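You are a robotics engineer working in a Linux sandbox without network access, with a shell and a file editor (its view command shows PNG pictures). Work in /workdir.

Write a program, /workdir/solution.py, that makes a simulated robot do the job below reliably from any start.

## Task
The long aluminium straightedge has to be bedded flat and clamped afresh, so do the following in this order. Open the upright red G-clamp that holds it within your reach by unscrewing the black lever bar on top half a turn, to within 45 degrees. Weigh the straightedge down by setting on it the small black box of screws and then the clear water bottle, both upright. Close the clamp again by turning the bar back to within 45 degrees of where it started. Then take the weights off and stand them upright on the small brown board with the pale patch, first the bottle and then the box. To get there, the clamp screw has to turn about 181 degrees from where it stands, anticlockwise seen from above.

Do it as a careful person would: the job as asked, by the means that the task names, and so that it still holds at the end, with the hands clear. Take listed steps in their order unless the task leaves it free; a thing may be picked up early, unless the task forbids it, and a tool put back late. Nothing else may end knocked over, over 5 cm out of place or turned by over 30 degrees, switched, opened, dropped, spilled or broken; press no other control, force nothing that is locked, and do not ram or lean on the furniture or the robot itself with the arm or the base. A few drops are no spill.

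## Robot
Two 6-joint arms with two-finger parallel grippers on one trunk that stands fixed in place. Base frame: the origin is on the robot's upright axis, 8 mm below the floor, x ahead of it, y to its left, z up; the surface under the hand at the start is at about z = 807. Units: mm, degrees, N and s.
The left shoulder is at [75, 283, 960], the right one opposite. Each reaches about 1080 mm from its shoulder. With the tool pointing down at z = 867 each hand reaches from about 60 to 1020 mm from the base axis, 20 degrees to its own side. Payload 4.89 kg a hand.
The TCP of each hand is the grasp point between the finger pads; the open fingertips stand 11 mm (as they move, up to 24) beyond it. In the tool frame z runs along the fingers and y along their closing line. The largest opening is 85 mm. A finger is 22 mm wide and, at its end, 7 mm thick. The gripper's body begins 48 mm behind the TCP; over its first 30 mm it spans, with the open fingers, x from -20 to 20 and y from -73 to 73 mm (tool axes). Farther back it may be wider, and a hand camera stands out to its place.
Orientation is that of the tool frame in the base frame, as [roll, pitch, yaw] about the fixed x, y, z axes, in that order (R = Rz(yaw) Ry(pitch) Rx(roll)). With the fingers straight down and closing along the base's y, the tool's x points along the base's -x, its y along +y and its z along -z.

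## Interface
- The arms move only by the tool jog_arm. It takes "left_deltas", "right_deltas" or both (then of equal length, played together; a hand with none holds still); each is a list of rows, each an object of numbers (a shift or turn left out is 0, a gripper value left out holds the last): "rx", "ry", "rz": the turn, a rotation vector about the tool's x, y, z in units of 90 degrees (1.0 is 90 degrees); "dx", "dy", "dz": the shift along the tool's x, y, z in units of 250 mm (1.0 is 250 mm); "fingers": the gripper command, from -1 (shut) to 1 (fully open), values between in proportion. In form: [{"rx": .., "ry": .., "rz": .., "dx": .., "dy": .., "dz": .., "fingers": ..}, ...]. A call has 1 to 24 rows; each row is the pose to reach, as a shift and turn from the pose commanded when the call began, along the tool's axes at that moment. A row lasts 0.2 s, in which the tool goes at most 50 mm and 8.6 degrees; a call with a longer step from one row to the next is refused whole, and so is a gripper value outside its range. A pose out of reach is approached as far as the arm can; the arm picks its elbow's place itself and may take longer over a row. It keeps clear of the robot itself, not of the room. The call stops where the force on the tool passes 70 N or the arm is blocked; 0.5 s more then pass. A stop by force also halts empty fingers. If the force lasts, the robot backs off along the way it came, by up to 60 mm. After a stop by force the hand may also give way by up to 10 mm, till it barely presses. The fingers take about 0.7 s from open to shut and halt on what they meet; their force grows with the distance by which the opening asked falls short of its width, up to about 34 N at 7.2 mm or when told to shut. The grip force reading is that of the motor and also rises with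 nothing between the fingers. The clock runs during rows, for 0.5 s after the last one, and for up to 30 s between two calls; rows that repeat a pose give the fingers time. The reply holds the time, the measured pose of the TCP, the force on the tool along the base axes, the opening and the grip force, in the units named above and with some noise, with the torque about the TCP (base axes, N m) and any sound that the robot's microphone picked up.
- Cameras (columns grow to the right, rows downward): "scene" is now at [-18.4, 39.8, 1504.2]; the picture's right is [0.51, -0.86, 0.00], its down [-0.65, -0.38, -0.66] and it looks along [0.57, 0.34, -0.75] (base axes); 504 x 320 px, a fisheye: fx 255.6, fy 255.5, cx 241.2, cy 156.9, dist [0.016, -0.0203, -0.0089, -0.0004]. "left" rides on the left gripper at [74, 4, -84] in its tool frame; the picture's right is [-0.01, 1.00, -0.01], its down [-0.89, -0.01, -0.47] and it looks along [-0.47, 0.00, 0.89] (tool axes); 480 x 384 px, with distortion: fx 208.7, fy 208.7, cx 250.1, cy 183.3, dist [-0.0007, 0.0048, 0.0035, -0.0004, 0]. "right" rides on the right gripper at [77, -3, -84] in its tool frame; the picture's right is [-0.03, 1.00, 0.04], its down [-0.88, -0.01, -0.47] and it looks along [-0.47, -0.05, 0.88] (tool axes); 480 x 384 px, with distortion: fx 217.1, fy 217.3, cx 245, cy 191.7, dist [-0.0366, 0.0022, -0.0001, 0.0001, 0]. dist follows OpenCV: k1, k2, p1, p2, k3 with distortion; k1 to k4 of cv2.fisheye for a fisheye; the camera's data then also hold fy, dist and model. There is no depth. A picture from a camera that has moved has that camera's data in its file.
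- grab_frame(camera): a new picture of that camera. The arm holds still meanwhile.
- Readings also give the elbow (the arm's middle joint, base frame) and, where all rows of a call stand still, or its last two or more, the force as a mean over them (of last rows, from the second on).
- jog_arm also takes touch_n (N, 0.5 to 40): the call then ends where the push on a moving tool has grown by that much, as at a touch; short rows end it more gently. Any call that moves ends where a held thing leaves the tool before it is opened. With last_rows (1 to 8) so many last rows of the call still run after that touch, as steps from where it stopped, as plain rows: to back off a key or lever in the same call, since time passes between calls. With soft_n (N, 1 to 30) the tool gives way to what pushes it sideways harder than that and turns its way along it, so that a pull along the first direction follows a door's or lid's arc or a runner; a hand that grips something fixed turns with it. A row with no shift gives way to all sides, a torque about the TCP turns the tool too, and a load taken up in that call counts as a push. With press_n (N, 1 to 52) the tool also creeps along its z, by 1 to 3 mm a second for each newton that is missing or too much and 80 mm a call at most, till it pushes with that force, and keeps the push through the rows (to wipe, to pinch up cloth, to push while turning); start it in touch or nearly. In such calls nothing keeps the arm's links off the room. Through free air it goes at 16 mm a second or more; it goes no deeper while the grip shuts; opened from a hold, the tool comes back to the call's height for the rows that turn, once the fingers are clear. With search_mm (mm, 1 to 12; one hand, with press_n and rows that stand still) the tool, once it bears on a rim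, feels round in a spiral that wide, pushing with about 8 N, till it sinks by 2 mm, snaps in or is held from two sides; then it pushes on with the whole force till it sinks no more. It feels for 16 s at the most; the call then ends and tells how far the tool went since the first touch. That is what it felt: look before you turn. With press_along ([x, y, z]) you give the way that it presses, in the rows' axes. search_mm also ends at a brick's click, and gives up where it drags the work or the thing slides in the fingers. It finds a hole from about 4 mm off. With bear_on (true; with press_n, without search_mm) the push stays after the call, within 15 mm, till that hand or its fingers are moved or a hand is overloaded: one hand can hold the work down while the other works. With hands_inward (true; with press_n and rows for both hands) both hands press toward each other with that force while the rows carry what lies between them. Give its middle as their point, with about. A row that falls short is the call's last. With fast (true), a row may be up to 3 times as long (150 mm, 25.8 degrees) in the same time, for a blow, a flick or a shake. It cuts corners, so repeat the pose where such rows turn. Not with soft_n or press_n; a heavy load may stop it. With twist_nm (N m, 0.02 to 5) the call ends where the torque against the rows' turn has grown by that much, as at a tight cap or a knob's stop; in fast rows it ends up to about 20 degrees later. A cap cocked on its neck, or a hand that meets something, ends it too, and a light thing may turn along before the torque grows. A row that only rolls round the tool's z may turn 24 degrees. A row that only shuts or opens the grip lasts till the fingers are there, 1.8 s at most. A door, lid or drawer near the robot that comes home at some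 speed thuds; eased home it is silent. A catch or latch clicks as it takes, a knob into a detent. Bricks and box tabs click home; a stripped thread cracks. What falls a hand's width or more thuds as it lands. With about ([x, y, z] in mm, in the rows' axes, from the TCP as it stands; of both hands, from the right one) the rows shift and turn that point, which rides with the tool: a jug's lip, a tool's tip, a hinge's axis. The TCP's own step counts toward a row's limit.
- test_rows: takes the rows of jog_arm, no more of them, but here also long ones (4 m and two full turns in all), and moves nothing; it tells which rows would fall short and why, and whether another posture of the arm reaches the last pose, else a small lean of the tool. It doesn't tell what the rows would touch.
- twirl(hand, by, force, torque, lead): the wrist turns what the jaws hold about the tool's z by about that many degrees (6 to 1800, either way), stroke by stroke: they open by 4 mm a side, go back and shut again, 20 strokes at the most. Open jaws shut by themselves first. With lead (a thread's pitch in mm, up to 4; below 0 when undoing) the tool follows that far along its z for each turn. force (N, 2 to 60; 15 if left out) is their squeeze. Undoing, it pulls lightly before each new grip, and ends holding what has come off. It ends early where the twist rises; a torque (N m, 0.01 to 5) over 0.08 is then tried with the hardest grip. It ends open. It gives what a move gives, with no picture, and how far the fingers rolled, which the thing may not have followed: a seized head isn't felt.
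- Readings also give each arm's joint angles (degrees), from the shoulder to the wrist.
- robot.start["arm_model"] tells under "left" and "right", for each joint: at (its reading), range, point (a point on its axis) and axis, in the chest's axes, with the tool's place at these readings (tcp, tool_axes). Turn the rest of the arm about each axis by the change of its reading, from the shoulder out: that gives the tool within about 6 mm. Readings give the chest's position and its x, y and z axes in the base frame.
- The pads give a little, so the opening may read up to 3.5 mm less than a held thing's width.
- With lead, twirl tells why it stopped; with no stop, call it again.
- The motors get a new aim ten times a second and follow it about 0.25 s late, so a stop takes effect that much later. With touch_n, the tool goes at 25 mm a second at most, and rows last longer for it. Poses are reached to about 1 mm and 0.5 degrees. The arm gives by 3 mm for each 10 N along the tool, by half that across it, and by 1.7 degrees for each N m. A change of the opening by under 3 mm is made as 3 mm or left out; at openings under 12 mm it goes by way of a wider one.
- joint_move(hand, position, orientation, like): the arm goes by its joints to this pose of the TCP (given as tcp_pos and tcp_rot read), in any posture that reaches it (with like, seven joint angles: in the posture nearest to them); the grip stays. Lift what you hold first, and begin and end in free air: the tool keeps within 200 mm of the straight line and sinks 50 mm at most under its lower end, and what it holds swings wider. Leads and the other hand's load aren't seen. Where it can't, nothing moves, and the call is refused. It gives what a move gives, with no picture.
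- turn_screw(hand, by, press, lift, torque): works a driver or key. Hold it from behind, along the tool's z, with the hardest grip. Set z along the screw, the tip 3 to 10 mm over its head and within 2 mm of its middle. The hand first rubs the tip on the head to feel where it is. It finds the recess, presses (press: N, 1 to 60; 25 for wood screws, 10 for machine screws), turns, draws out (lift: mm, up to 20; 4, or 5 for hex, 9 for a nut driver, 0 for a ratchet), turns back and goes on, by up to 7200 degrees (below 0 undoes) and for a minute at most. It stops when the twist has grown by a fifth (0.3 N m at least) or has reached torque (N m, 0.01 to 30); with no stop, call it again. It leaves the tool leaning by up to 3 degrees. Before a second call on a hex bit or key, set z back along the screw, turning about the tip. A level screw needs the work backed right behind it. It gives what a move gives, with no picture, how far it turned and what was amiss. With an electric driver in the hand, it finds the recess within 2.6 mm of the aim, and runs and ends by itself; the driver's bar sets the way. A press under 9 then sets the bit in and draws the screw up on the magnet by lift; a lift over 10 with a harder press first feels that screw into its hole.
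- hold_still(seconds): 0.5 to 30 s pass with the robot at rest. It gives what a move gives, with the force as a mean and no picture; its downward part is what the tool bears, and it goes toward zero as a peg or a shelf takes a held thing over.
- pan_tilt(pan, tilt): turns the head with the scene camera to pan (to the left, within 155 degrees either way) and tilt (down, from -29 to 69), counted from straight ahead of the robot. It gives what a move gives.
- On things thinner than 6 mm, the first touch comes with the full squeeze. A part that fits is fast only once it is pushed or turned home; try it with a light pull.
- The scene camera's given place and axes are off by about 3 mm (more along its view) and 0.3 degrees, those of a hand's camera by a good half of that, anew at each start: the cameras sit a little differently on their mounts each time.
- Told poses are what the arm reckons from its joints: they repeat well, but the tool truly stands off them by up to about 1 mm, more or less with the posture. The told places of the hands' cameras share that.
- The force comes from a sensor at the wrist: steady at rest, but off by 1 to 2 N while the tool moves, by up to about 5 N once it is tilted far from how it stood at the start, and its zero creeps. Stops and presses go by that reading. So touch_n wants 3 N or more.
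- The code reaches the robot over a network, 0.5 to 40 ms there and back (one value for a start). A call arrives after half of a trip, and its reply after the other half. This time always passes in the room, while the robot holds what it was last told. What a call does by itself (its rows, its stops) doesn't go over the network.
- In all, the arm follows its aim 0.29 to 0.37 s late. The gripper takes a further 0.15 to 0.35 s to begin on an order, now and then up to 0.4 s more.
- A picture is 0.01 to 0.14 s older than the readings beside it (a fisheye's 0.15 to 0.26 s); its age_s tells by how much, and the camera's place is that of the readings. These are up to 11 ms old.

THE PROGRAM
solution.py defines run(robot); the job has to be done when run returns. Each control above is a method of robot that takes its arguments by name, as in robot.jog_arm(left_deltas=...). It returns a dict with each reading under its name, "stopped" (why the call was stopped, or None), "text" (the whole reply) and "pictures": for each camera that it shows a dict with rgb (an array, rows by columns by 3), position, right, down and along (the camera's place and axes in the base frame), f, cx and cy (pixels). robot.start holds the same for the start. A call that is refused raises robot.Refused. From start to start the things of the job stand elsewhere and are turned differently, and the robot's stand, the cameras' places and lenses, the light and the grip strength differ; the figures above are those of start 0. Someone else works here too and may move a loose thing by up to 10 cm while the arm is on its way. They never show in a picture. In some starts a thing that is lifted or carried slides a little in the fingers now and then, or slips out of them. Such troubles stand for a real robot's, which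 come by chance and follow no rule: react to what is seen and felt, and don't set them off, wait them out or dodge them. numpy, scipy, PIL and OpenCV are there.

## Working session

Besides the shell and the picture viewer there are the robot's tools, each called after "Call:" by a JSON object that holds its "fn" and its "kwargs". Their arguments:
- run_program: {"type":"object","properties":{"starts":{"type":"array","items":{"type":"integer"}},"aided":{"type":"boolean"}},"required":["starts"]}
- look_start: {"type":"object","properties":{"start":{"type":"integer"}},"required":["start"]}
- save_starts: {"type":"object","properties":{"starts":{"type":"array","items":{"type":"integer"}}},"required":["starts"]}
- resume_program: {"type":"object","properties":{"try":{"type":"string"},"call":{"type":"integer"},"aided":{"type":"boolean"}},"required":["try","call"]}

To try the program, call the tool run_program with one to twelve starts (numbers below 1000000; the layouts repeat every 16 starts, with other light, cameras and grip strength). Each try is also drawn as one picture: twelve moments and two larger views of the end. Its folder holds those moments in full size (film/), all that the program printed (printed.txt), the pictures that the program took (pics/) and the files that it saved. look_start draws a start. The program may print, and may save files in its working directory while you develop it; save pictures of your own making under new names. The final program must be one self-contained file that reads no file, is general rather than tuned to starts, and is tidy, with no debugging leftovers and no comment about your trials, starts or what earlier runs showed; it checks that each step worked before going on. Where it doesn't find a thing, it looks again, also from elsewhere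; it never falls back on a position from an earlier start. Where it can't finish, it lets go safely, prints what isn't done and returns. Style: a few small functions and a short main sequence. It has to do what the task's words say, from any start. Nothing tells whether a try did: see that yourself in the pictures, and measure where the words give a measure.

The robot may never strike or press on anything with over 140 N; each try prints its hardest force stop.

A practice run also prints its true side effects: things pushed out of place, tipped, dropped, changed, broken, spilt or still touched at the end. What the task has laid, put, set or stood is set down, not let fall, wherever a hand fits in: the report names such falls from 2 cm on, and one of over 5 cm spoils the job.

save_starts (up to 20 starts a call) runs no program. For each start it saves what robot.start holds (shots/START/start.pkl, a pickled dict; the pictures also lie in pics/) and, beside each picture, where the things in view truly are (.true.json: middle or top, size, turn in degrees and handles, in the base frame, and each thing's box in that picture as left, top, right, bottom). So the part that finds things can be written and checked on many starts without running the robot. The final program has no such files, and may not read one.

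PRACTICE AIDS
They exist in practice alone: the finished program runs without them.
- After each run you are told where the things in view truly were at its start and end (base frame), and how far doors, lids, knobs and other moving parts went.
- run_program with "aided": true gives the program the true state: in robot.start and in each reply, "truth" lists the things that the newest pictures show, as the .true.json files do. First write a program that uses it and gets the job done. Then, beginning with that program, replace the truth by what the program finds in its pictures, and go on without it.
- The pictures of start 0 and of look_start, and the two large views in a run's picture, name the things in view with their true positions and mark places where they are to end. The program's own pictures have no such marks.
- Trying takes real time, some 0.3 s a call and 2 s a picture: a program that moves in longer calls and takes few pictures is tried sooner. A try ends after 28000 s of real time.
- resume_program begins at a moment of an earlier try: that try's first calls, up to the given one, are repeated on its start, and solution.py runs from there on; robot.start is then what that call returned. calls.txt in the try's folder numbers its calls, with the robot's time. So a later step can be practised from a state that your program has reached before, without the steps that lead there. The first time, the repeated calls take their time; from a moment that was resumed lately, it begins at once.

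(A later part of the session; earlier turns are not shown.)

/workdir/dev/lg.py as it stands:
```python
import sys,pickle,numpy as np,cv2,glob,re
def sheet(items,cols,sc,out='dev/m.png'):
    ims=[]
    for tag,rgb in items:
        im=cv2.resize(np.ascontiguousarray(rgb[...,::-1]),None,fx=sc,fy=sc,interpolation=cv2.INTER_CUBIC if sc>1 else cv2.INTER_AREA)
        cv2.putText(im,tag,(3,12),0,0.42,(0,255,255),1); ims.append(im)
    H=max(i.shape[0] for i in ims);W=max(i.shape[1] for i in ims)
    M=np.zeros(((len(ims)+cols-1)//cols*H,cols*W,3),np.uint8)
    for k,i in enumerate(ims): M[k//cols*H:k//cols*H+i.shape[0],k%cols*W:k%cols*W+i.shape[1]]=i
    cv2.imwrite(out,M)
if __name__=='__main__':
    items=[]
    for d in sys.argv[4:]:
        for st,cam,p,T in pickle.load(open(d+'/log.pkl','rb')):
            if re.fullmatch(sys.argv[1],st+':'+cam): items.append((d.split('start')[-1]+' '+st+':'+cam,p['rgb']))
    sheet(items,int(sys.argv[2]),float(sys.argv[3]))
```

View /workdir/dev/m.png

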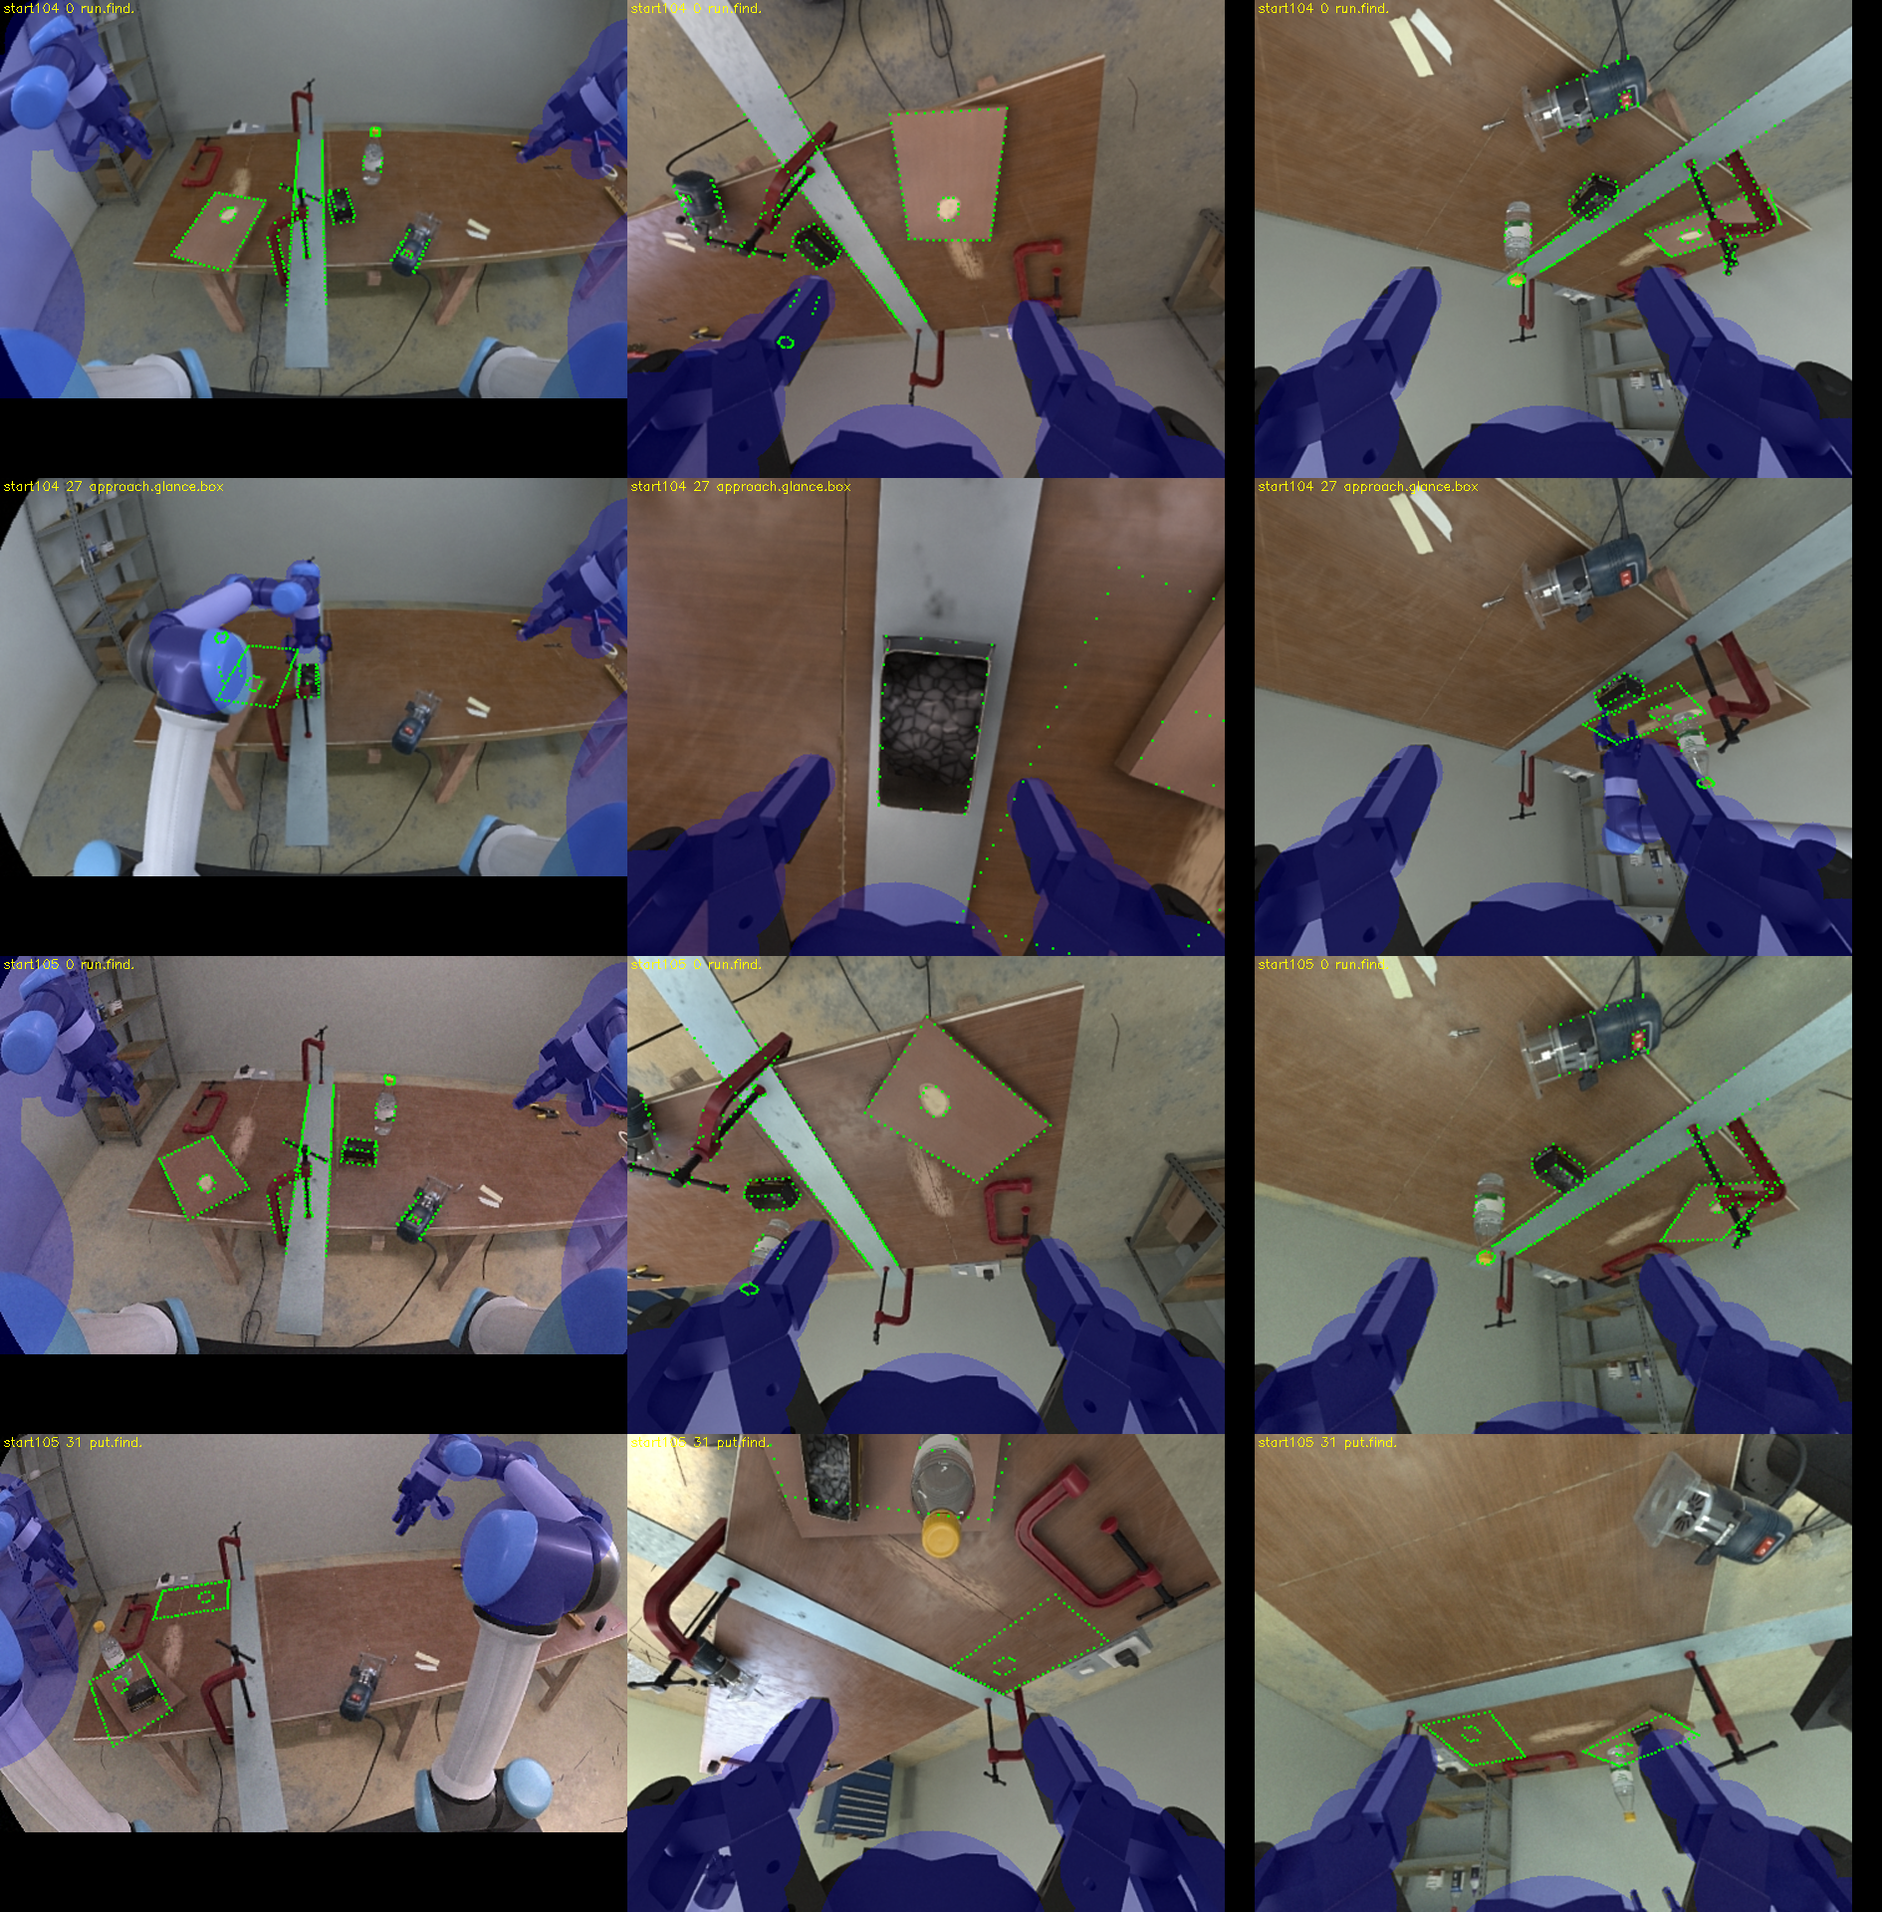

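```bash
cd /workdir; ls; ls dev runs; cat dev/final.py
```

```text
dev
pics
runs
shots
solution.py
start0
dev:
aided1.py
base.py
cam.py
data.py
ed.py
final.py
harness.py
lg.py
lk.py
m.png
mont.py
ov.py
ov_left0.png
ov_left1.png
ov_right0.png
ov_right1.png
ov_scene0.png
ov_scene1.png
slides.py
t1.py
t10.py
t11.py
t12.py
t2.py
t3.py
t4.py
t5.py
t6.py
t7.py
t8.py
t9.py
tr.py
vis.py

runs:
002_start0
004_start0
005_start0
005_start1
005_start2
006_start1
006_start12
007_start0
007_start2
007_start3
007_start4
007_start5
007_start6
007_start7
007_start8
008_start10
008_start11
008_start13
008_start14
008_start15
008_start17
008_start28
008_start9
009_start100
009_start101
009_start102
010_start100
010_start101
010_start103
010_start104
010_start105
010_start106
010_start107
010_start108
"""Bed the straightedge flat and clamp it afresh.

Units are mm, degrees and N in the base frame. A tool pose is [x, y, z, yaw, tilt]: the fingers close on a
level line and lean by tilt from straight down toward yaw. A thing's pose is [x, y, z, yaw]; the clamp's is
that of its hub and frame, followed by the bar's yaw and by how far its pad stands aside of the hub.
"""
from typing import NamedTuple

import cv2
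import numpy as np
from scipy.spatial.transform import Rotation

HALF_TURN = 181
ATTEMPTS = 5
OPEN = 85
UP = np.array([0.0, 0.0, 1.0])


class Failed(Exception):
    """A step of the job can't be done."""


# ---------------------------------------------------------------- geometry

def heading(yaw):
    angle = np.radians(yaw)
    return np.stack([np.cos(angle), np.sin(angle), np.zeros_like(angle)], -1)


def bearing(vector):
    return np.degrees(np.arctan2(vector[..., 1], vector[..., 0]))


def wrap(angle, period=360):
    return (angle + period / 2) % period - period / 2


def norm(vector):
    return np.sqrt(np.einsum("...i,...i", vector, vector))


def around(reach, step):
    return step * np.arange(-(reach // step), reach // step + 1)


def grid(*axes):
    return np.stack(np.meshgrid(*axes, indexing="ij"), -1).reshape(-1, len(axes)).astype(float)


def placed(points, at, yaw):
    """Points of a thing's own frame, in the base frame."""
    x, y, z = np.transpose(points)[..., None]
    return at[..., None, :3] + x * heading(yaw)[..., None, :] + y * heading(yaw + 90)[..., None, :] + z * UP


def within(points, pose, half_length, half_width):
    """Which points lie over the rectangle about a pose."""
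    offset = points[..., :3] - pose[:3]
    return (abs(offset @ heading(pose[3])) < half_length) & (abs(offset @ heading(pose[3] + 90)) < half_width)


def tool_axes(pose):
    ahead, tilt = heading(pose[..., 3]), np.radians(pose[..., 4:5])
    y, z = heading(pose[..., 3] + 90), ahead * np.sin(tilt) - UP * np.cos(tilt)
    return np.stack([np.cross(y, z), y, z], -1)


def shifted(pose, by):
    pose = np.array(pose, float)
    pose[..., :3] += by
    return pose


def backed(pose, by):
    return shifted(pose, -by * tool_axes(pose)[..., 2])


def through(*poses, steps):
    return np.concatenate([np.linspace(a, b, steps) for a, b in zip(poses, poses[1:])])


# ---------------------------------------------------------------- what the things look like

# Weights on log red, green and blue by which a part stands out. A PLAIN part is of any one even colour.
BLACK, CARTON, RED, STEEL = (-2, 0, 0), (-3, 0, 1), (3, -3, 0), (-2, 0, 2.5)
YELLOW, PALE, PLAIN = (0.5, 1.5, -1.5), (0, 4, 0), None
SHADE_AND_HUES = np.float32([[2, 12, 0], [2, -12, 6], [2, 0, -6]])
RULE_THICKNESS, BOARD_THICKNESS, HUB_HEIGHT = 6, 18, 240
YAW, BAR_YAW = 3, 4


class Part(NamedTuple):
    """A convex wire frame, thickened by radius, that turns with one angle of its thing's pose."""
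    corners: np.ndarray
    edges: list
    tint: tuple
    radius: float = 0
    weight: float = 1
    probes: int = 4
    angle: int = YAW


def rod(start, end, radius, tint, **options):
    return Part(np.array([start, end], float), [(0, 1)], tint, radius, **options)


def block(levels, tint, ahead=0, **options):
    """A stack of rectangles, each given as length, width and height."""
    corners = [(ahead + a * length / 2, b * width / 2, height)
               for length, width, height in levels for a, b in ((1, 1), (-1, 1), (-1, -1), (1, -1))]
    edges = [(i, i - i % 4 + (i + 1) % 4) for i in range(len(corners))]
    return Part(np.array(corners), edges + [(i, i + 4) for i in range(len(corners) - 4)], tint, **options)


class Model(NamedTuple):
    parts: list
    spacing: tuple   # of the first guesses at each number of the pose
    enough: float    # the match from which the thing counts as seen
    bulk: list = ()  # balls (x, y, z, radius) that the arms keep clear of


MODELS = {
    "straightedge": Model(
        [block([(800, 100, 0)], STEEL, probes=40)._replace(edges=[(0, 1), (2, 3)])], (0, 16, 16, 3), 0.35),
    "clamp": Model(
        [rod((end * 12, 0, 0), (end * 56, 0, 0), 4, BLACK, probes=6, angle=BAR_YAW) for end in (-1, 1)]
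        + [rod((0, 0, 8), (0, 0, -8), 8.5, BLACK, weight=0.5), rod((0, 0, -90), (0, 0, -220), 6, BLACK),
           rod((0, 0, -48), (0, 0, -76), 13, RED, weight=0.5), rod((0, 0, -230), (0, 0, -238), 10, RED, weight=0.5),
           rod((22, 0, -59), (75, 0, -59), 10, RED), rod((91, 0, -85), (91, 0, -230), 12, RED)],
        (12, 12, 8, 24, 24, 6, 6), 0.35,
        [(0, 0, -depth, 20) for depth in range(0, 241, 30)] + [(*50 * heading(a), 20) for a in range(0, 360, 30)]
        + [(45, 0, -60, 28)] + [(90, 0, -depth, 28) for depth in range(70, 241, 40)]),
    "router": Model(
        [block([(14, 24, 73)], RED, ahead=-38, weight=2, probes=2), rod((-55, 0, 38), (15, 0, 38), 36, BLACK),
         rod((-55, 0, 38), (75, 0, 38), 33, STEEL, weight=2)],
        (14, 14, 4, 20), 0.25, [(ahead, 0, 35, 52) for ahead in (-40, 25, 90)]),
    "board": Model(
        [block([(300, 200, 0)], PLAIN, probes=10), block([(30, 20, 0)], PALE, ahead=57, radius=13, weight=0.3)],
        (22, 22, 2, 15), 0.35),
    "box": Model(
        [block([(107, 64, 0), (107, 64, 27), (93, 53, 52)], CARTON), block([(92, 52, 52)], BLACK, weight=0.3)],
        (16, 16, 2, 36), 0.35, [(ahead, 0, 20, 46) for ahead in (-25, 25)]),
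    "bottle": Model(
        [block([(20, 20, 207), (20, 20, 215)], YELLOW, radius=4, weight=2), rod((0, 0, 55), (0, 0, 112), 32, STEEL)],
        (12, 12, 4, 0), 0.3, [(0, 0, 30, 36), (0, 0, 75, 36), (0, 0, 120, 36), (0, 0, 165, 28), (0, 0, 207, 22)]),
}


# ---------------------------------------------------------------- finding them in pictures

class View:
    """A picture in log colours, blanked where the given balls (the robot's arms) are in the way."""

    def __init__(self, picture, hidden):
        self.picture, self.at = picture, np.array(picture["position"], float)
        self.axes = np.array([picture[axis] for axis in ("right", "down", "along")], float)
        self.colours = np.log(cv2.GaussianBlur(np.float32(picture["rgb"]), (0, 0), 0.7) + 10)
        depths = (hidden[:, :3] - self.at) @ self.axes[2]
        for u, v, depth, radius in zip(*self.pixels(hidden[:, :3]), depths, hidden[:, 3]):
            if depth > 1.5 * radius:
                cv2.circle(self.colours, (int(u), int(v)), int(picture["f"] * radius / depth), (np.nan,) * 3, -1)

    def pixels(self, points):
        lens, k = self.picture, np.float32(self.picture["dist"])
        x, y, z = np.float32(np.tensordot(self.axes, points - self.at, (1, -1)))
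        x, y = x / np.maximum(z, 1), y / np.maximum(z, 1)
        r2 = x * x + y * y + 1e-9
        if lens["model"] == "fisheye":
            angle = np.arctan(np.sqrt(r2))
            gain = angle / np.sqrt(r2) * np.polyval(np.float32([*k[3::-1], 1]), angle ** 2)
            x, y = x * gain, y * gain
        else:
            r2 = np.minimum(r2, 3)
            gain = 1 + r2 * (k[0] + r2 * (k[1] + r2 * k[4])) + 2 * (k[2] * y + k[3] * x) * (r2 < 3)
            x, y = x * gain + k[3] * r2, y * gain + k[2] * r2
        return np.float32(lens["f"] * x + lens["cx"] - 0.5), np.float32(lens["fy"] * y + lens["cy"] - 0.5)

    def colour(self, points):
        u, v = self.pixels(points.reshape(len(points), -1, 3))
        return cv2.remap(self.colours, u, v, cv2.INTER_LINEAR, borderValue=(np.nan,) * 3).reshape(points.shape)


def outline(view, part, corners, gap):
    """How well a part stands out, gap to either side of its outline, and how much of that is in view.

    Both count for more in a nearer view.
    """
    start, end = corners[:, np.transpose(part.edges)].swapaxes(0, 1)
    points = start[:, :, None] + (end - start)[:, :, None] * (np.arange(part.probes)[:, None] + 0.5) / part.probes
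    distance = norm((start + end) / 2 - view.at)
    gap = np.maximum(gap, 1.5 * distance / view.picture["f"])
    across = np.cross(end - start, start - view.at)
    contrasts, lengths = [], []
    for side in (1, -1):
        outward = side * across / (norm(across)[..., None] + 1e-9)
        beyond = outward @ (corners - view.at).swapaxes(1, 2)
        lengths.append((beyond.max(-1) < 1e-3) * norm(across) / distance)
        inward = np.maximum(part.radius - gap, beyond.min(-1) / 2)

        def colour(offset):
            return view.colour(points + (offset[..., None] * outward)[:, :, None])
        inside, outside = colour(inward), colour(part.radius + gap)
        if part.tint is PLAIN:
            edge, uneven = (norm((other - inside) @ SHADE_AND_HUES) for other in (outside, colour(2.5 * inward)))
            contrasts.append(np.minimum(edge, 1.5) - np.minimum(uneven, 1.5))
        else:
            contrasts.append((inside - outside) @ np.float32(part.tint))
    contrast, length = np.tanh(np.hstack(contrasts)), np.hstack(lengths)
    shares = (np.mean([np.nan_to_num(contrast), np.isfinite(contrast)], -1) * length).sum(-1) / length.sum(-1)
    return shares * 700 / np.maximum(distance.mean(-1), 200)


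def match(model, views, poses, gap):
    """How well the pictures bear out each pose of a thing, from about 0 to 1."""
    sums = 0
    for part in model.parts:
        corners = placed(part.corners, poses, poses[:, part.angle])
        if poses.shape[1] > 5:
            corners[..., :2] -= poses[:, None, 5:] * part.corners[:, 2:] / HUB_HEIGHT
        sums = sums + part.weight * sum(outline(view, part, corners, gap) for view in views)
    contrast, in_view = sums / sum(part.weight for part in model.parts)
    return contrast / (in_view + 0.5)


def fit(model, views, poses, spread=1.0):
    """Refine the best of the guessed poses in ever smaller random steps; gives the pose and its match."""
    random = np.random.default_rng(0)
    for scale in np.geomspace(spread, 0.04, 14):
        batches = np.array_split(poses, len(poses) // 1000 + 1)
        marks = np.concatenate([match(model, views, batch, scale * model.spacing[1]) for batch in batches])
        best = poses[np.argsort(-marks)[:12]]
        poses = np.vstack([best, *best + random.normal(0, scale / 2, (16, *best.shape)) * model.spacing])
    return best[0], marks.max()


# ---------------------------------------------------------------- the arms

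class Hand:
    def __init__(self, robot, side):
        self.robot, self.side, self.reply = robot, side, robot.start
        self.inward = -1 if side == "left" else 1
        self.base = np.add(robot.start["chest position"], robot.start["arm_model"][side]["point"][0])

    def read(self, name):
        return np.array(self.reply[f"{self.side}_{name}"], float)

    @property
    def axes(self):
        return Rotation.from_euler("xyz", self.read("tcp_rot"), degrees=True).as_matrix()

    @property
    def pose(self):
        at, axes = self.read("tcp_pos"), self.axes
        yaw = self.toward(at) + wrap(bearing(axes[:, 1]) - 90 - self.toward(at))
        return np.r_[at, yaw, np.degrees(np.arctan2(axes[:, 2] @ heading(yaw), -axes[2, 2]))]

    def toward(self, pose):
        return bearing(pose[..., :3] - self.base)

    def jog(self, rows, **options):
        self.reply = self.robot.jog_arm(**{f"{self.side}_deltas": rows}, **options)
        return not self.reply["stopped"]

    def move(self, goal, step=30.0, turn=5.0, **options):
        """Ease straight to a pose by about step mm and turn degrees a row; tells whether it got there unstopped."""
        rows = max(3.0, norm((goal - self.pose)[:3]) / step, norm((goal - self.pose)[3:]) / turn)
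        calls = int(np.ceil(rows / 23))
        times = np.r_[np.linspace(0, 1, int(np.ceil(rows / calls)) + 1)[1:], 1]
        for end in np.linspace(self.pose, goal, calls + 1)[1:]:
            poses = self.pose + np.outer(times ** 2 * (3 - 2 * times), end - self.pose)
            shifts = (poses - self.pose)[:, :3] @ self.axes / 250
            turns = Rotation.from_matrix(self.axes.T @ tool_axes(poses)).as_rotvec(degrees=True) / 90
            deltas = [dict(zip(("dx", "dy", "dz", "rx", "ry", "rz"), row)) for row in np.c_[shifts, turns].tolist()]
            if not self.jog(deltas, **options) or norm(end - self.pose) > 15:
                return False
        return True

    def fingers(self, opening):
        self.jog([{"fingers": 2 * opening / OPEN - 1}])

    def holds(self, least, most):
        return least < self.read("width") < most and self.read("grip_force") > 5

    def body(self, poses):
        """Balls round the arm at each tool pose, and how far it then is from the ends of its reach."""
        at, (x, y, z) = poses[..., :3], np.moveaxis(tool_axes(poses), -1, 0)
        wrist = at - 242 * z
        aside = np.arcsin(134 / np.maximum(norm((wrist - self.base)[..., :2]), 135))
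        swing = self.toward(wrist) - self.inward * np.degrees(aside)
        link = np.cross(z, heading(swing + 90))
        link, side = link / norm(link)[..., None], self.inward * heading(swing + 90)
        knuckle = wrist - 100 * link
        cuff = knuckle - 134 * side
        span = norm(cuff - self.base)
        out = (cuff - self.base) / span[..., None]
        lead = np.minimum((span ** 2 + 425 ** 2 - 392 ** 2) / (2 * span), 425)[..., None]
        elbow = self.base + lead * out + np.sqrt(425 ** 2 - lead ** 2) * np.cross(out, side) * self.inward
        balls = [(elbow + 138 * side, 70), (cuff - 25 * side, 48), (cuff + 65 * side, 42), (knuckle - 25 * link, 48),
                 (knuckle + 45 * link, 42), (wrist - 25 * z, 48), (at + 78 * x - 98 * z, 32)]
        balls += [(cuff + (elbow - cuff) * share, 45) for share in (0.15, 0.3, 0.5, 0.75)]
        balls += [(at - back * z, 44) for back in (110, 155, 200)] + [(at + s * y - 60 * z, 24) for s in (-55, 0, 55)]
        spare = np.min([2 * (816 - span), span - 240, 2 * (165 - abs(poses[..., 3] - swing))], 0)
        return np.stack([np.insert(centre, 3, radius, -1) for centre, radius in balls], -2), spare

    def shadow(self):
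        """Balls round all of the arm that can hide things from a camera."""
        half = self.read("width") / 2
        fingers = np.array([(0, s * (half + out), z, radius) for s in (-1, 1)
                            for out, z, radius in ((6, 5, 11), (7, -10, 12), (10, -25, 14), (10, -42, 18))])
< truncated lines 387-437 >
...a], hidden)
                for camera in ("scene", "left", "right")]

    def stand_back(self, lookout=LOOKOUTS[0]):
        (pan, tilt), *poses = lookout
        self.robot.pan_tilt(pan=pan, tilt=tilt)
        for hand, pose in zip(self.hands, poses):
            hand.travel(np.array(pose, float), self.obstacles())
        self.robot.hold_still(seconds=0.5)

    def ground(self, points):
        """The height of what lies under each point: board, straightedge or table."""
        rule, board = self.seen["straightedge"], self.seen.get("board")
        rise = RULE_THICKNESS * within(points, rule, 600, 55)
        if board is not None:
            rise = np.maximum(rise, BOARD_THICKNESS * within(points, board, 150, 100))
        return rule[2] - RULE_THICKNESS + rise

    def guesses(self, name, centre, reach):
        """Poses that a thing may have within reach of a place."""
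        _, step, _, turn = MODELS[name].spacing[:4]
        if name == "straightedge":
            return grid(MIDDLE[0], centre[1] + around(reach, step), (785, 810, 835), around(45, turn))
        rule = self.seen["straightedge"]
        if name == "clamp":
            poses = grid(np.arange(-450, 100, step), around(36, step), HUB_HEIGHT, around(180, turn), around(90, 30), 0, 0)
            return np.c_[placed(poses[:, :3], rule, rule[YAW]), poses[:, 3:]]
        yaws = around(90 if name == "box" else 180, turn) if turn else 0
        poses = grid(centre[0] + around(min(reach, 420), step), centre[1] + around(reach, step), 0, yaws)
        poses[:, 2] = rule[2] - RULE_THICKNESS + BOARD_THICKNESS if name == "board" else self.ground(poses)
        others = self.obstacles(without=name) if name != "board" else np.empty((0, 4))
        return poses[(norm(poses[:, None, :3] + 30 * UP - others[:, :3]) > others[:, 3]).all(1)]

    def spot(self, name, views, guesses, spread=1.0):
        """Note a thing's pose if the views show it near one of the guesses."""
        pose, mark = fit(MODELS[name], views, guesses, spread)
        if mark < MODELS[name].enough:
            return False
        if name in LOOSE:
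            self.seen[name] = pose
            pose[2] = self.ground(pose)
        self.seen[name] = pose
        return True

    def follow(self, name, views):
        return name in self.seen and self.spot(name, views, self.guesses(name, self.seen[name], 130))

    def find(self, *names):
        """Stand back and look for things, from other places too if need be. Only the router may be absent."""
        missing = list(names)
        for lookout in LOOKOUTS:
            self.stand_back(lookout)
            views = self.look()
            while missing and (self.follow(missing[0], views)
                               or self.spot(missing[0], views, self.guesses(missing[0], MIDDLE, 700))
                               or missing[0] == "router"):
                missing.pop(0)
            if not missing:
                return self.stand_back()
        raise Failed(f"I can't see the {missing[0]} standing anywhere")

    def glance(self, name):
        """Look again at a loose thing, and at whether the others have been moved; tells whether it is in sight."""
        views = self.look()
        for other in LOOSE:
            before = self.seen[other]
            if other != name and self.follow(other, views) and norm((self.seen[other] - before)[:2]) < 45:
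                self.seen[other] = before
        return self.follow(name, views)


# ---------------------------------------------------------------- the clamp

def screw_angle(bench):
    """The bar's turn against the frame, which swivels a little once the clamp is loose."""
    return bench.seen["clamp"][BAR_YAW] - bench.seen["clamp"][YAW]


def follow_clamp(bench, hubs, bar_yaws):
    """Look at the clamp again. Its pad stays put, but once loose it leans and its frame swivels."""
    clamp = bench.seen["clamp"]
    guesses = [np.r_[hub, clamp[YAW] + swivel, bar, clamp[:2] + clamp[5:] - hub[:2]]
               for hub in hubs for swivel in around(24, 8) for bar in bar_yaws]
    return bench.spot("clamp", bench.look(), np.array(guesses), spread=0.4)


def inspect_clamp(bench, hand):
    clamp = bench.seen["clamp"]
    for aside in (0, 60, -60):
        hand.travel(np.r_[clamp[:3] + 85 * UP, bench.seen["straightedge"][YAW] + aside, 0], bench.obstacles())
        if follow_clamp(bench, clamp[:3] + grid(around(24, 6), around(24, 6), 0), clamp[BAR_YAW] + around(64, 8)):
            return
    raise Failed("I can't make out the clamp's bar")


def twist(hand, by):
    """Turn the pinched hub in short strokes, giving way sideways so that the loose clamp isn't dragged."""
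    strokes = int(np.ceil(abs(by) / 20))
    for _ in range(strokes):
        push = hand.read("ft_force") * (1, 1, 0)
        dx, dy, _ = 0.2 * push * max(0, 1 - 2 / (norm(push) + 1e-6)) @ hand.axes / 250
        rows = [{"dx": dx * t, "dy": dy * t, "rz": -by / strokes / 90 * t} for t in (0.25, 0.5, 0.75, 1.0, 1.0)]
        if not (hand.holds(10, 30) and hand.jog(rows)):
            return False
    return True


def work_bar(bench, hand, goal):
    """Pinch the hub with the bar between the pads and turn it toward the goal angle."""
    clamp, way = bench.seen["clamp"], goal - screw_angle(bench)
    easy = hand.toward(clamp) - 0.45 * way
    grip = np.r_[clamp[:3] + 4 * UP, easy + wrap(clamp[BAR_YAW] - easy, 180), 0]
    hand.fingers(50)
    try:
        if hand.move(backed(grip, 45)) and hand.move(grip, step=4, touch_n=6):
            hand.fingers(0)
            pads_yaw = clamp[BAR_YAW]
            for _ in range(4):
                by = np.clip(goal - screw_angle(bench), -100, 100)
                pads_yaw += by
                if not (by * np.sign(way) > 3 and twist(hand, by) and follow_clamp(
                        bench, hand.pose[:3] + grid(around(6, 3), around(6, 3), -4), pads_yaw + around(28, 4))):
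                    break
    finally:
        hand.fingers(50)
        hand.move(backed(hand.pose, 85))
        hand.fingers(OPEN)


def turn_screw(bench, goal):
    hand = bench.hands[0]
    for _ in range(ATTEMPTS):
        inspect_clamp(bench, hand)
        if abs(goal - screw_angle(bench)) < 12:
            return bench.stand_back()
        work_bar(bench, hand, goal)
    raise Failed(f"the bar stays {abs(goal - screw_angle(bench)):.0f} degrees off")


# ---------------------------------------------------------------- the weights

CARRY_HEIGHT = 26


class Handling(NamedTuple):
    height: float   # of the grip above the foot
    short: float    # of the grip before the middle
    tilts: tuple    # of the tool, the most natural first
    turns: tuple    # of the tool from straight outward
    looks: tuple    # distances from the grip at which to look again
    squeeze: float  # the opening asked
    widths: tuple   # the openings between which it is held


WEIGHTS = {"box": Handling(27, 0, (0, -20, -10, 10, 20, 30), (-180, 0, 180), (150, 70), 56, (59, 80)),
           "bottle": Handling(122, 3, (55, 62), range(-80, 81, 10), (260, 160, 85), 46, (48, 70))}


def hold(name, place, yaw, tilt):
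    """The tool pose nearest to yaw that holds a weight standing at a place."""
    if name == "box":
        yaw += wrap(place[YAW] - yaw, 180)
    return np.r_[place[:3] + WEIGHTS[name].height * UP - WEIGHTS[name].short * heading(yaw), yaw, tilt]


def holds(hand, name, place, tilt):
    return [hold(name, place, hand.toward(place) + turn, tilt) for turn in WEIGHTS[name].turns]


def spots(bench, name, support):
    """Places for a weight on a support, each with a cost for being less apt."""
    at, yaw = bench.seen[support][:3], bench.seen[support][YAW]
    axis = heading(yaw)
    if support == "straightedge":
        best = (bench.seen["clamp"][:3] - at) @ axis + (180 if name == "box" else 350)
        return [(np.r_[at + (best + off) * axis, yaw], 0.1 * abs(off)) for off in range(-40, 101, 20)]
    if name == "bottle":
        away = heading(bearing(at - bench.seen["box"][:3])) + 0.7 * heading(bench.hands[0].toward(at))
        return [(np.r_[at + off * axis * np.sign(axis @ away), yaw], 0.3 * (80 - off)) for off in (40, 60, 80)]
    axis = axis * np.sign(axis @ (at - bench.seen["bottle"][:3]))
    return [(np.r_[at + off * axis, yaw + turn], 0.2 * abs(off - 55) + 0.05 * abs(wrap(turn, 90)))
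            for off in (45, 60, 72) for turn in range(0, 180, 15)]


def stands_on(bench, name, support):
    return within(bench.seen[name], bench.seen[support], *((115, 60) if support == "board" else (400, 16)))


def carry_ends(grip, down):
    """The two ends of a carry that just clears the higher of the two surfaces."""
    height = np.maximum(grip[2], down[..., 2:3]) + CARRY_HEIGHT
    return [shifted(pose, (height - pose[..., 2:3]) * UP) for pose in np.broadcast_arrays(grip, down)]


def plan_carry(bench, hand, name, support, grip):
    """The best set-down pose for a grip, as (merit, least margin on the way, pose)."""
    options = [(down, cost) for spot, cost in spots(bench, name, support) for down in holds(hand, name, spot, grip[4])]
    downs, costs = map(np.array, zip(*options))
    lifted, over = carry_ends(grip, downs)
    obstacles, path = bench.obstacles(without=name), np.linspace(lifted, over, 12)
    arm = hand.room(np.concatenate([path, np.linspace(downs, backed(downs, 90), 3)]), obstacles).min(0)
    bulk = np.array(MODELS[name].bulk)
    load = placed(bulk[:, :3] - WEIGHTS[name].height * UP, path, path[..., YAW])
    gaps = norm(load[..., None, :] - obstacles[:, :3]) - bulk[:, 3:] - obstacles[:, 3] + 20
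    room = np.minimum(arm, gaps.min((0, 2, 3)))
    room = np.minimum(room, min(40, *hand.room(np.linspace(grip, backed(grip, 90), 3), obstacles)))
    merits = room - costs - 0.02 * abs(downs[:, YAW] - grip[YAW])
    return merits.max(), room[merits.argmax()], downs[merits.argmax()]


def plan_grip(bench, name, support):
    """The hand and grip that leave the most room for the whole transfer, the nearer hand if it can."""
    place, tilts = bench.seen[name], WEIGHTS[name].tilts
    for hand in sorted(bench.hands, key=lambda hand: hand.inward * (place[1] + bench.seen[support][1])):
        options = []
        for grip in (grip for tilt in tilts for grip in holds(hand, name, place, tilt)):
            merit, room, _ = plan_carry(bench, hand, name, support, grip)
            if room > 0:
                options.append((merit - 0.3 * abs(grip[4] - tilts[0]) - 0.05 * abs(grip[YAW] - hand.toward(place)), grip))
        if options:
            return hand, max(options, key=lambda option: option[0])[1]
    raise Failed(f"neither hand has room to move the {name}")


def approach(bench, hand, name, support, grip):
    """Close in on a weight by stages, looking at each; gives the corrected grip, or None if it no longer serves."""
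    looks = WEIGHTS[name].looks
    for back in looks + 2 * looks[-1:]:
        stands = np.array([shifted(backed(grip, back * share), back * (1 - share) * UP - pull * heading(hand.toward(grip)))
                           for share in (1, 0.7, 0.5) for pull in (0, 20, 40)])
        hand.travel(stands[np.minimum(hand.room(stands, bench.obstacles()), 20).argmax()], bench.obstacles())
        if not bench.glance(name):
            return None
        before, grip = grip, hold(name, bench.seen[name], *grip[3:])
        if plan_carry(bench, hand, name, support, grip)[1] < -10:
            return None
        if back == looks[-1] and norm(grip - before) < 15:
            return grip
    return None


def carry(hand, name, lifted, over):
    """Lift and carry in short, guarded legs. A weight that has slid down is taken to the nearer end instead."""
    width = hand.read("width")
    for leg, pose in enumerate(np.linspace(lifted, over, int(norm(over - lifted) // 70) + 2)):
        smooth = hand.move(pose, step=10, turn=4, touch_n=4) if leg else hand.move(pose, step=5)
        if not hand.holds(*WEIGHTS[name].widths):
            return False
        if not smooth or hand.read("width") < width - 3:
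            nearer = min(lifted, over, key=lambda end: norm(end - hand.pose))
            if norm(nearer - hand.pose) > 10 and hand.move(shifted(hand.pose, 20 * UP), step=5):
                hand.move(shifted(nearer, 20 * UP), step=10, turn=4, touch_n=4)
            return False
    return True


def set_down(bench, hand, name):
    """Lower what the hand may hold till it stands, let go and back off."""
    if hand.holds(*WEIGHTS[name].widths):
        drop = hand.pose[2] - WEIGHTS[name].height - bench.seen["straightedge"][2] + RULE_THICKNESS + 6
        hand.move(shifted(hand.pose, -drop * UP), step=1.5, touch_n=4)
    bench.seen[name] = np.r_[hand.pose[:2], bench.ground(hand.pose), hand.pose[YAW]]
    hand.fingers(OPEN)
    hand.move(backed(hand.pose, 90), step=12)


def transfer(bench, name, support):
    """One try at moving a weight onto a support."""
    hand, grip = plan_grip(bench, name, support)
    grip = approach(bench, hand, name, support, grip)
    if grip is None:
        return
    try:
        if hand.move(backed(grip, 70)) and hand.move(grip, step=5, touch_n=5):
            hand.fingers(WEIGHTS[name].squeeze)
            for _ in range(ATTEMPTS):
                down = plan_carry(bench, hand, name, support, grip)[2]
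                if not (hand.holds(*WEIGHTS[name].widths) and carry(hand, name, *carry_ends(grip, down))):
                    break
                aimed_at, grip = bench.seen[support], down
                bench.follow(support, bench.look())
                if norm((bench.seen[support] - aimed_at)[:2]) < 15:
                    break
    finally:
        set_down(bench, hand, name)


def put(bench, names, support):
    """See to it that the named weights stand upright on a support, in that order."""
    for _ in range(2 * ATTEMPTS):
        bench.find("straightedge", *LOOSE)
        astray = [name for name in names if not stands_on(bench, name, support)]
        if not astray:
            return
        transfer(bench, astray[0], support)
    raise Failed(f"the {astray[0]} won't stay on the {support}")


# ---------------------------------------------------------------- the job

def run(robot):
    bench = Bench(robot)
    to_do = ["open the clamp", "set the box and the bottle on the straightedge",
             "close the clamp", "stand the bottle and the box on the board"]
    try:
        bench.find(*MODELS)
        closed = screw_angle(bench)
        turn_screw(bench, closed + HALF_TURN)
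        to_do.pop(0)
        put(bench, ["box", "bottle"], "straightedge")
        to_do.pop(0)
        turn_screw(bench, closed)
        to_do.pop(0)
        put(bench, ["bottle", "box"], "board")
    except (Failed, robot.Refused) as trouble:
        print(f"Stopped: {trouble}. Not done: {'; '.join(to_do)}.")
        try:
            bench.stand_back()
        except (Failed, robot.Refused) as trouble:
            print(f"The hands are open but stay where they are: {trouble}.")
```

```bash
cd /workdir; cat dev/harness.py dev/ed.py dev/lk.py
```

```text
# ================================================================ development harness (not part of the program)
import pickle, sys, time, zlib
_LOG, _TRUE, _OUT = [], {}, []
_NAMES = dict(box='box of wood screws', bottle='water bottle', board='laminated test board', straightedge='aluminium straightedge', router='trim router')
def _say(*a): _OUT.append(' '.join(str(x) for x in a))
def _note(r):
    tr = r.get('truth') or []
    for t in (tr['things'] if isinstance(tr, dict) else tr):
        if t['name'].startswith('clamp') and t['centre'][0] > 900: continue
        _TRUE[t['name']] = t
def _true(name):
    try:
        if name == 'clamp':
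            c = _TRUE['clamp screw']; p = np.array(c['pivot']); hub = p + (np.array(c['centre']) - p) * 1.5; fr = _TRUE['near g-clamp']['yaw'] + 180
            return np.r_[hub, fr, fr + c['now'] - 3655.5 - 70.5, (p - hub)[:2]]
        t = _TRUE[_NAMES[name]]
    except KeyError:
        return None
    if name == 'straightedge':
        yaw = wrap(t['yaw'] + 90, 180); return np.r_[800, t['centre'][1] + (800 - t['centre'][0]) * np.tan(np.radians(yaw)), t['foot_top_z'][1], yaw]
    return np.r_[t['centre'][:2], t['foot_top_z'][name == 'board'], t['yaw'] - (90 if name == 'router' else 0)]
class _Spy:
    def __init__(self, robot):
        self.robot, self.Refused = robot, robot.Refused; _note(robot.start)
        self.start = {k: v for k, v in robot.start.items() if k != 'truth'}
    def __getattr__(self, name):
        def call(**k):
            r = getattr(self.robot, name)(**k); _note(r)
            if name == 'jog_arm':
                s = 'left' if 'left_deltas' in k else 'right'
                _say('%5.1f %s %s w%.1f g%.0f F%s' % (r['clock'], s[0], np.round(r[s + '_tcp_pos']), r[s + '_width'], r[s + '_grip_force'], np.array(r[s + '_ft_force'])), 'STOP ' + r['stopped'][:110] if r['stopped'] else '',
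                     ' | '.join('%s %s %s' % ([int(v) for v in _TRUE[n]['centre']], int(_TRUE[n]['yaw']), _TRUE[n]['tilt']) for n in list(_NAMES.values())[:3] if n in _TRUE), _TRUE.get('clamp screw', {}).get('now', ''))
            return {k: v for k, v in r.items() if k != 'truth'}
        return call
_fit, _look, _run = fit, Bench.look, run
def fit(model, views, poses, spread=1.0):
    name = [n for n, m in MODELS.items() if m is model][0]; t0 = time.process_time()
    pose, mark = _fit(model, views, poses, spread); t = _true(name); e = ''
    if t is not None:
        e = pose[:len(t)] - t; e[3:5] = wrap(e[3:5], 180); e = e[:3] if name == 'bottle' else e
    _LOG[-1]['fits'].append((name, pose.copy(), mark, poses.mean(0), len(poses)))
    _say('   FIT', len(_LOG) - 1, name, '%.2f' % mark, 'ok' if mark >= model.enough else 'UNSEEN', pose.round(), 'err', e, '%.1fs' % (time.process_time() - t0))
    return pose, mark
def _looking(self):
    views = _look(self); f = sys._getframe(1)
    pics = [dict(v.picture, rgb=cv2.imencode('.png', v.picture['rgb'])[1]) for v in views]
    _LOG.append(dict(stage=f.f_back.f_code.co_name + '.' + f.f_code.co_name + '.' + str(f.f_locals.get('name', '')), pics=pics, hidden=np.vstack([h.shadow() for h in self.hands]), hands=[(h.pose, h.read('width')) for h in self.hands],
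                     true={n: _true(n) for n in MODELS}, seen={k: v.copy() for k, v in self.seen.items()}, fits=[]))
    _say('  LOOK', len(_LOG) - 1, _LOG[-1]['stage'])
    return views
Bench.look = _looking
def _traced(f):
    def g(*a, **k):
        r = f(*a, **k); _say('>>', f.__name__, [x for x in a if isinstance(x, str)], (r[0].side, r[1]) if f.__name__ == 'plan_grip' else r); return r
    return g
for _n in ('plan_grip', 'approach', 'carry', 'work_bar', 'transfer'): globals()[_n] = _traced(globals()[_n])
def run(robot):
    np.set_printoptions(suppress=True, precision=1, linewidth=200)
    try: _run(_Spy(robot))
    finally:
        pickle.dump(_LOG, open('log.pkl', 'wb')); open('log.txt', 'w').write('\n'.join(_OUT) + '\n')
def edit(pairs,path='/workdir/dev/final.py'):
    s=open(path).read()
    for a,b in pairs:
        if isinstance(a,tuple):
            i=s.index(a[0]); j=s.index(a[1],i); s=s[:i]+b+s[j:]
        else:
            assert s.count(a)==1,(s.count(a),a); s=s.replace(a,b)
    open(path,'w').write(s)
import sys,pickle,glob; sys.path.insert(0,'/workdir/dev')
import numpy as np,cv2
import final as F
from lg import sheet
def load(d): return pickle.load(open(d+'/log.pkl','rb'))
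def views(e): return [F.View(dict(p,rgb=cv2.imdecode(p['rgb'],1)),e['hidden']) for p in e['pics']]
def draw(v,poses,col=(0,255,0),im=None):
    if im is None:
        im=v.picture['rgb'].copy(); m=np.isnan(v.colours[...,0]); im[m]=im[m]*.75+np.array([0,0,60])
    for name,pose in poses:
        if pose is None: continue
        for part in F.MODELS[name].parts:
            c=F.placed(part.corners,pose,pose[part.angle])
            if len(pose)>5: c[:,:2]-=pose[5:]*part.corners[:,2:]/240
            for i,j in part.edges:
                n=np.cross(c[j]-c[i],c[i]-v.at); n/=F.norm(n)+1e-9
                for s in (1,-1):
                    if ((c-v.at)@(s*n)).max()<1e-3:
                        for a,b in zip(*v.pixels(np.linspace(c[i],c[j],max(3,int(F.norm(c[j]-c[i])/14)))+s*n*part.radius)):
                            if 0<a<im.shape[1]-1 and 0<b<im.shape[0]-1: im[int(b):int(b)+2,int(a):int(a)+2]=col
    return im
if __name__=='__main__':
    items=[]
    for a in sys.argv[2:]:
        d,ks=a.split(':'); d=sorted(glob.glob('/workdir/runs/*_start'+d))[-1] if d.isdigit() else d; L=load(d)
        for k in map(int,ks.split(',')):
            for v in views(L[k]): items.append(('%s %d %s'%(d[-8:],k,L[k]['stage']),draw(v,[f[:2] for f in L[k]['fits']])))
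    sheet(items,3,float(sys.argv[1]))
```

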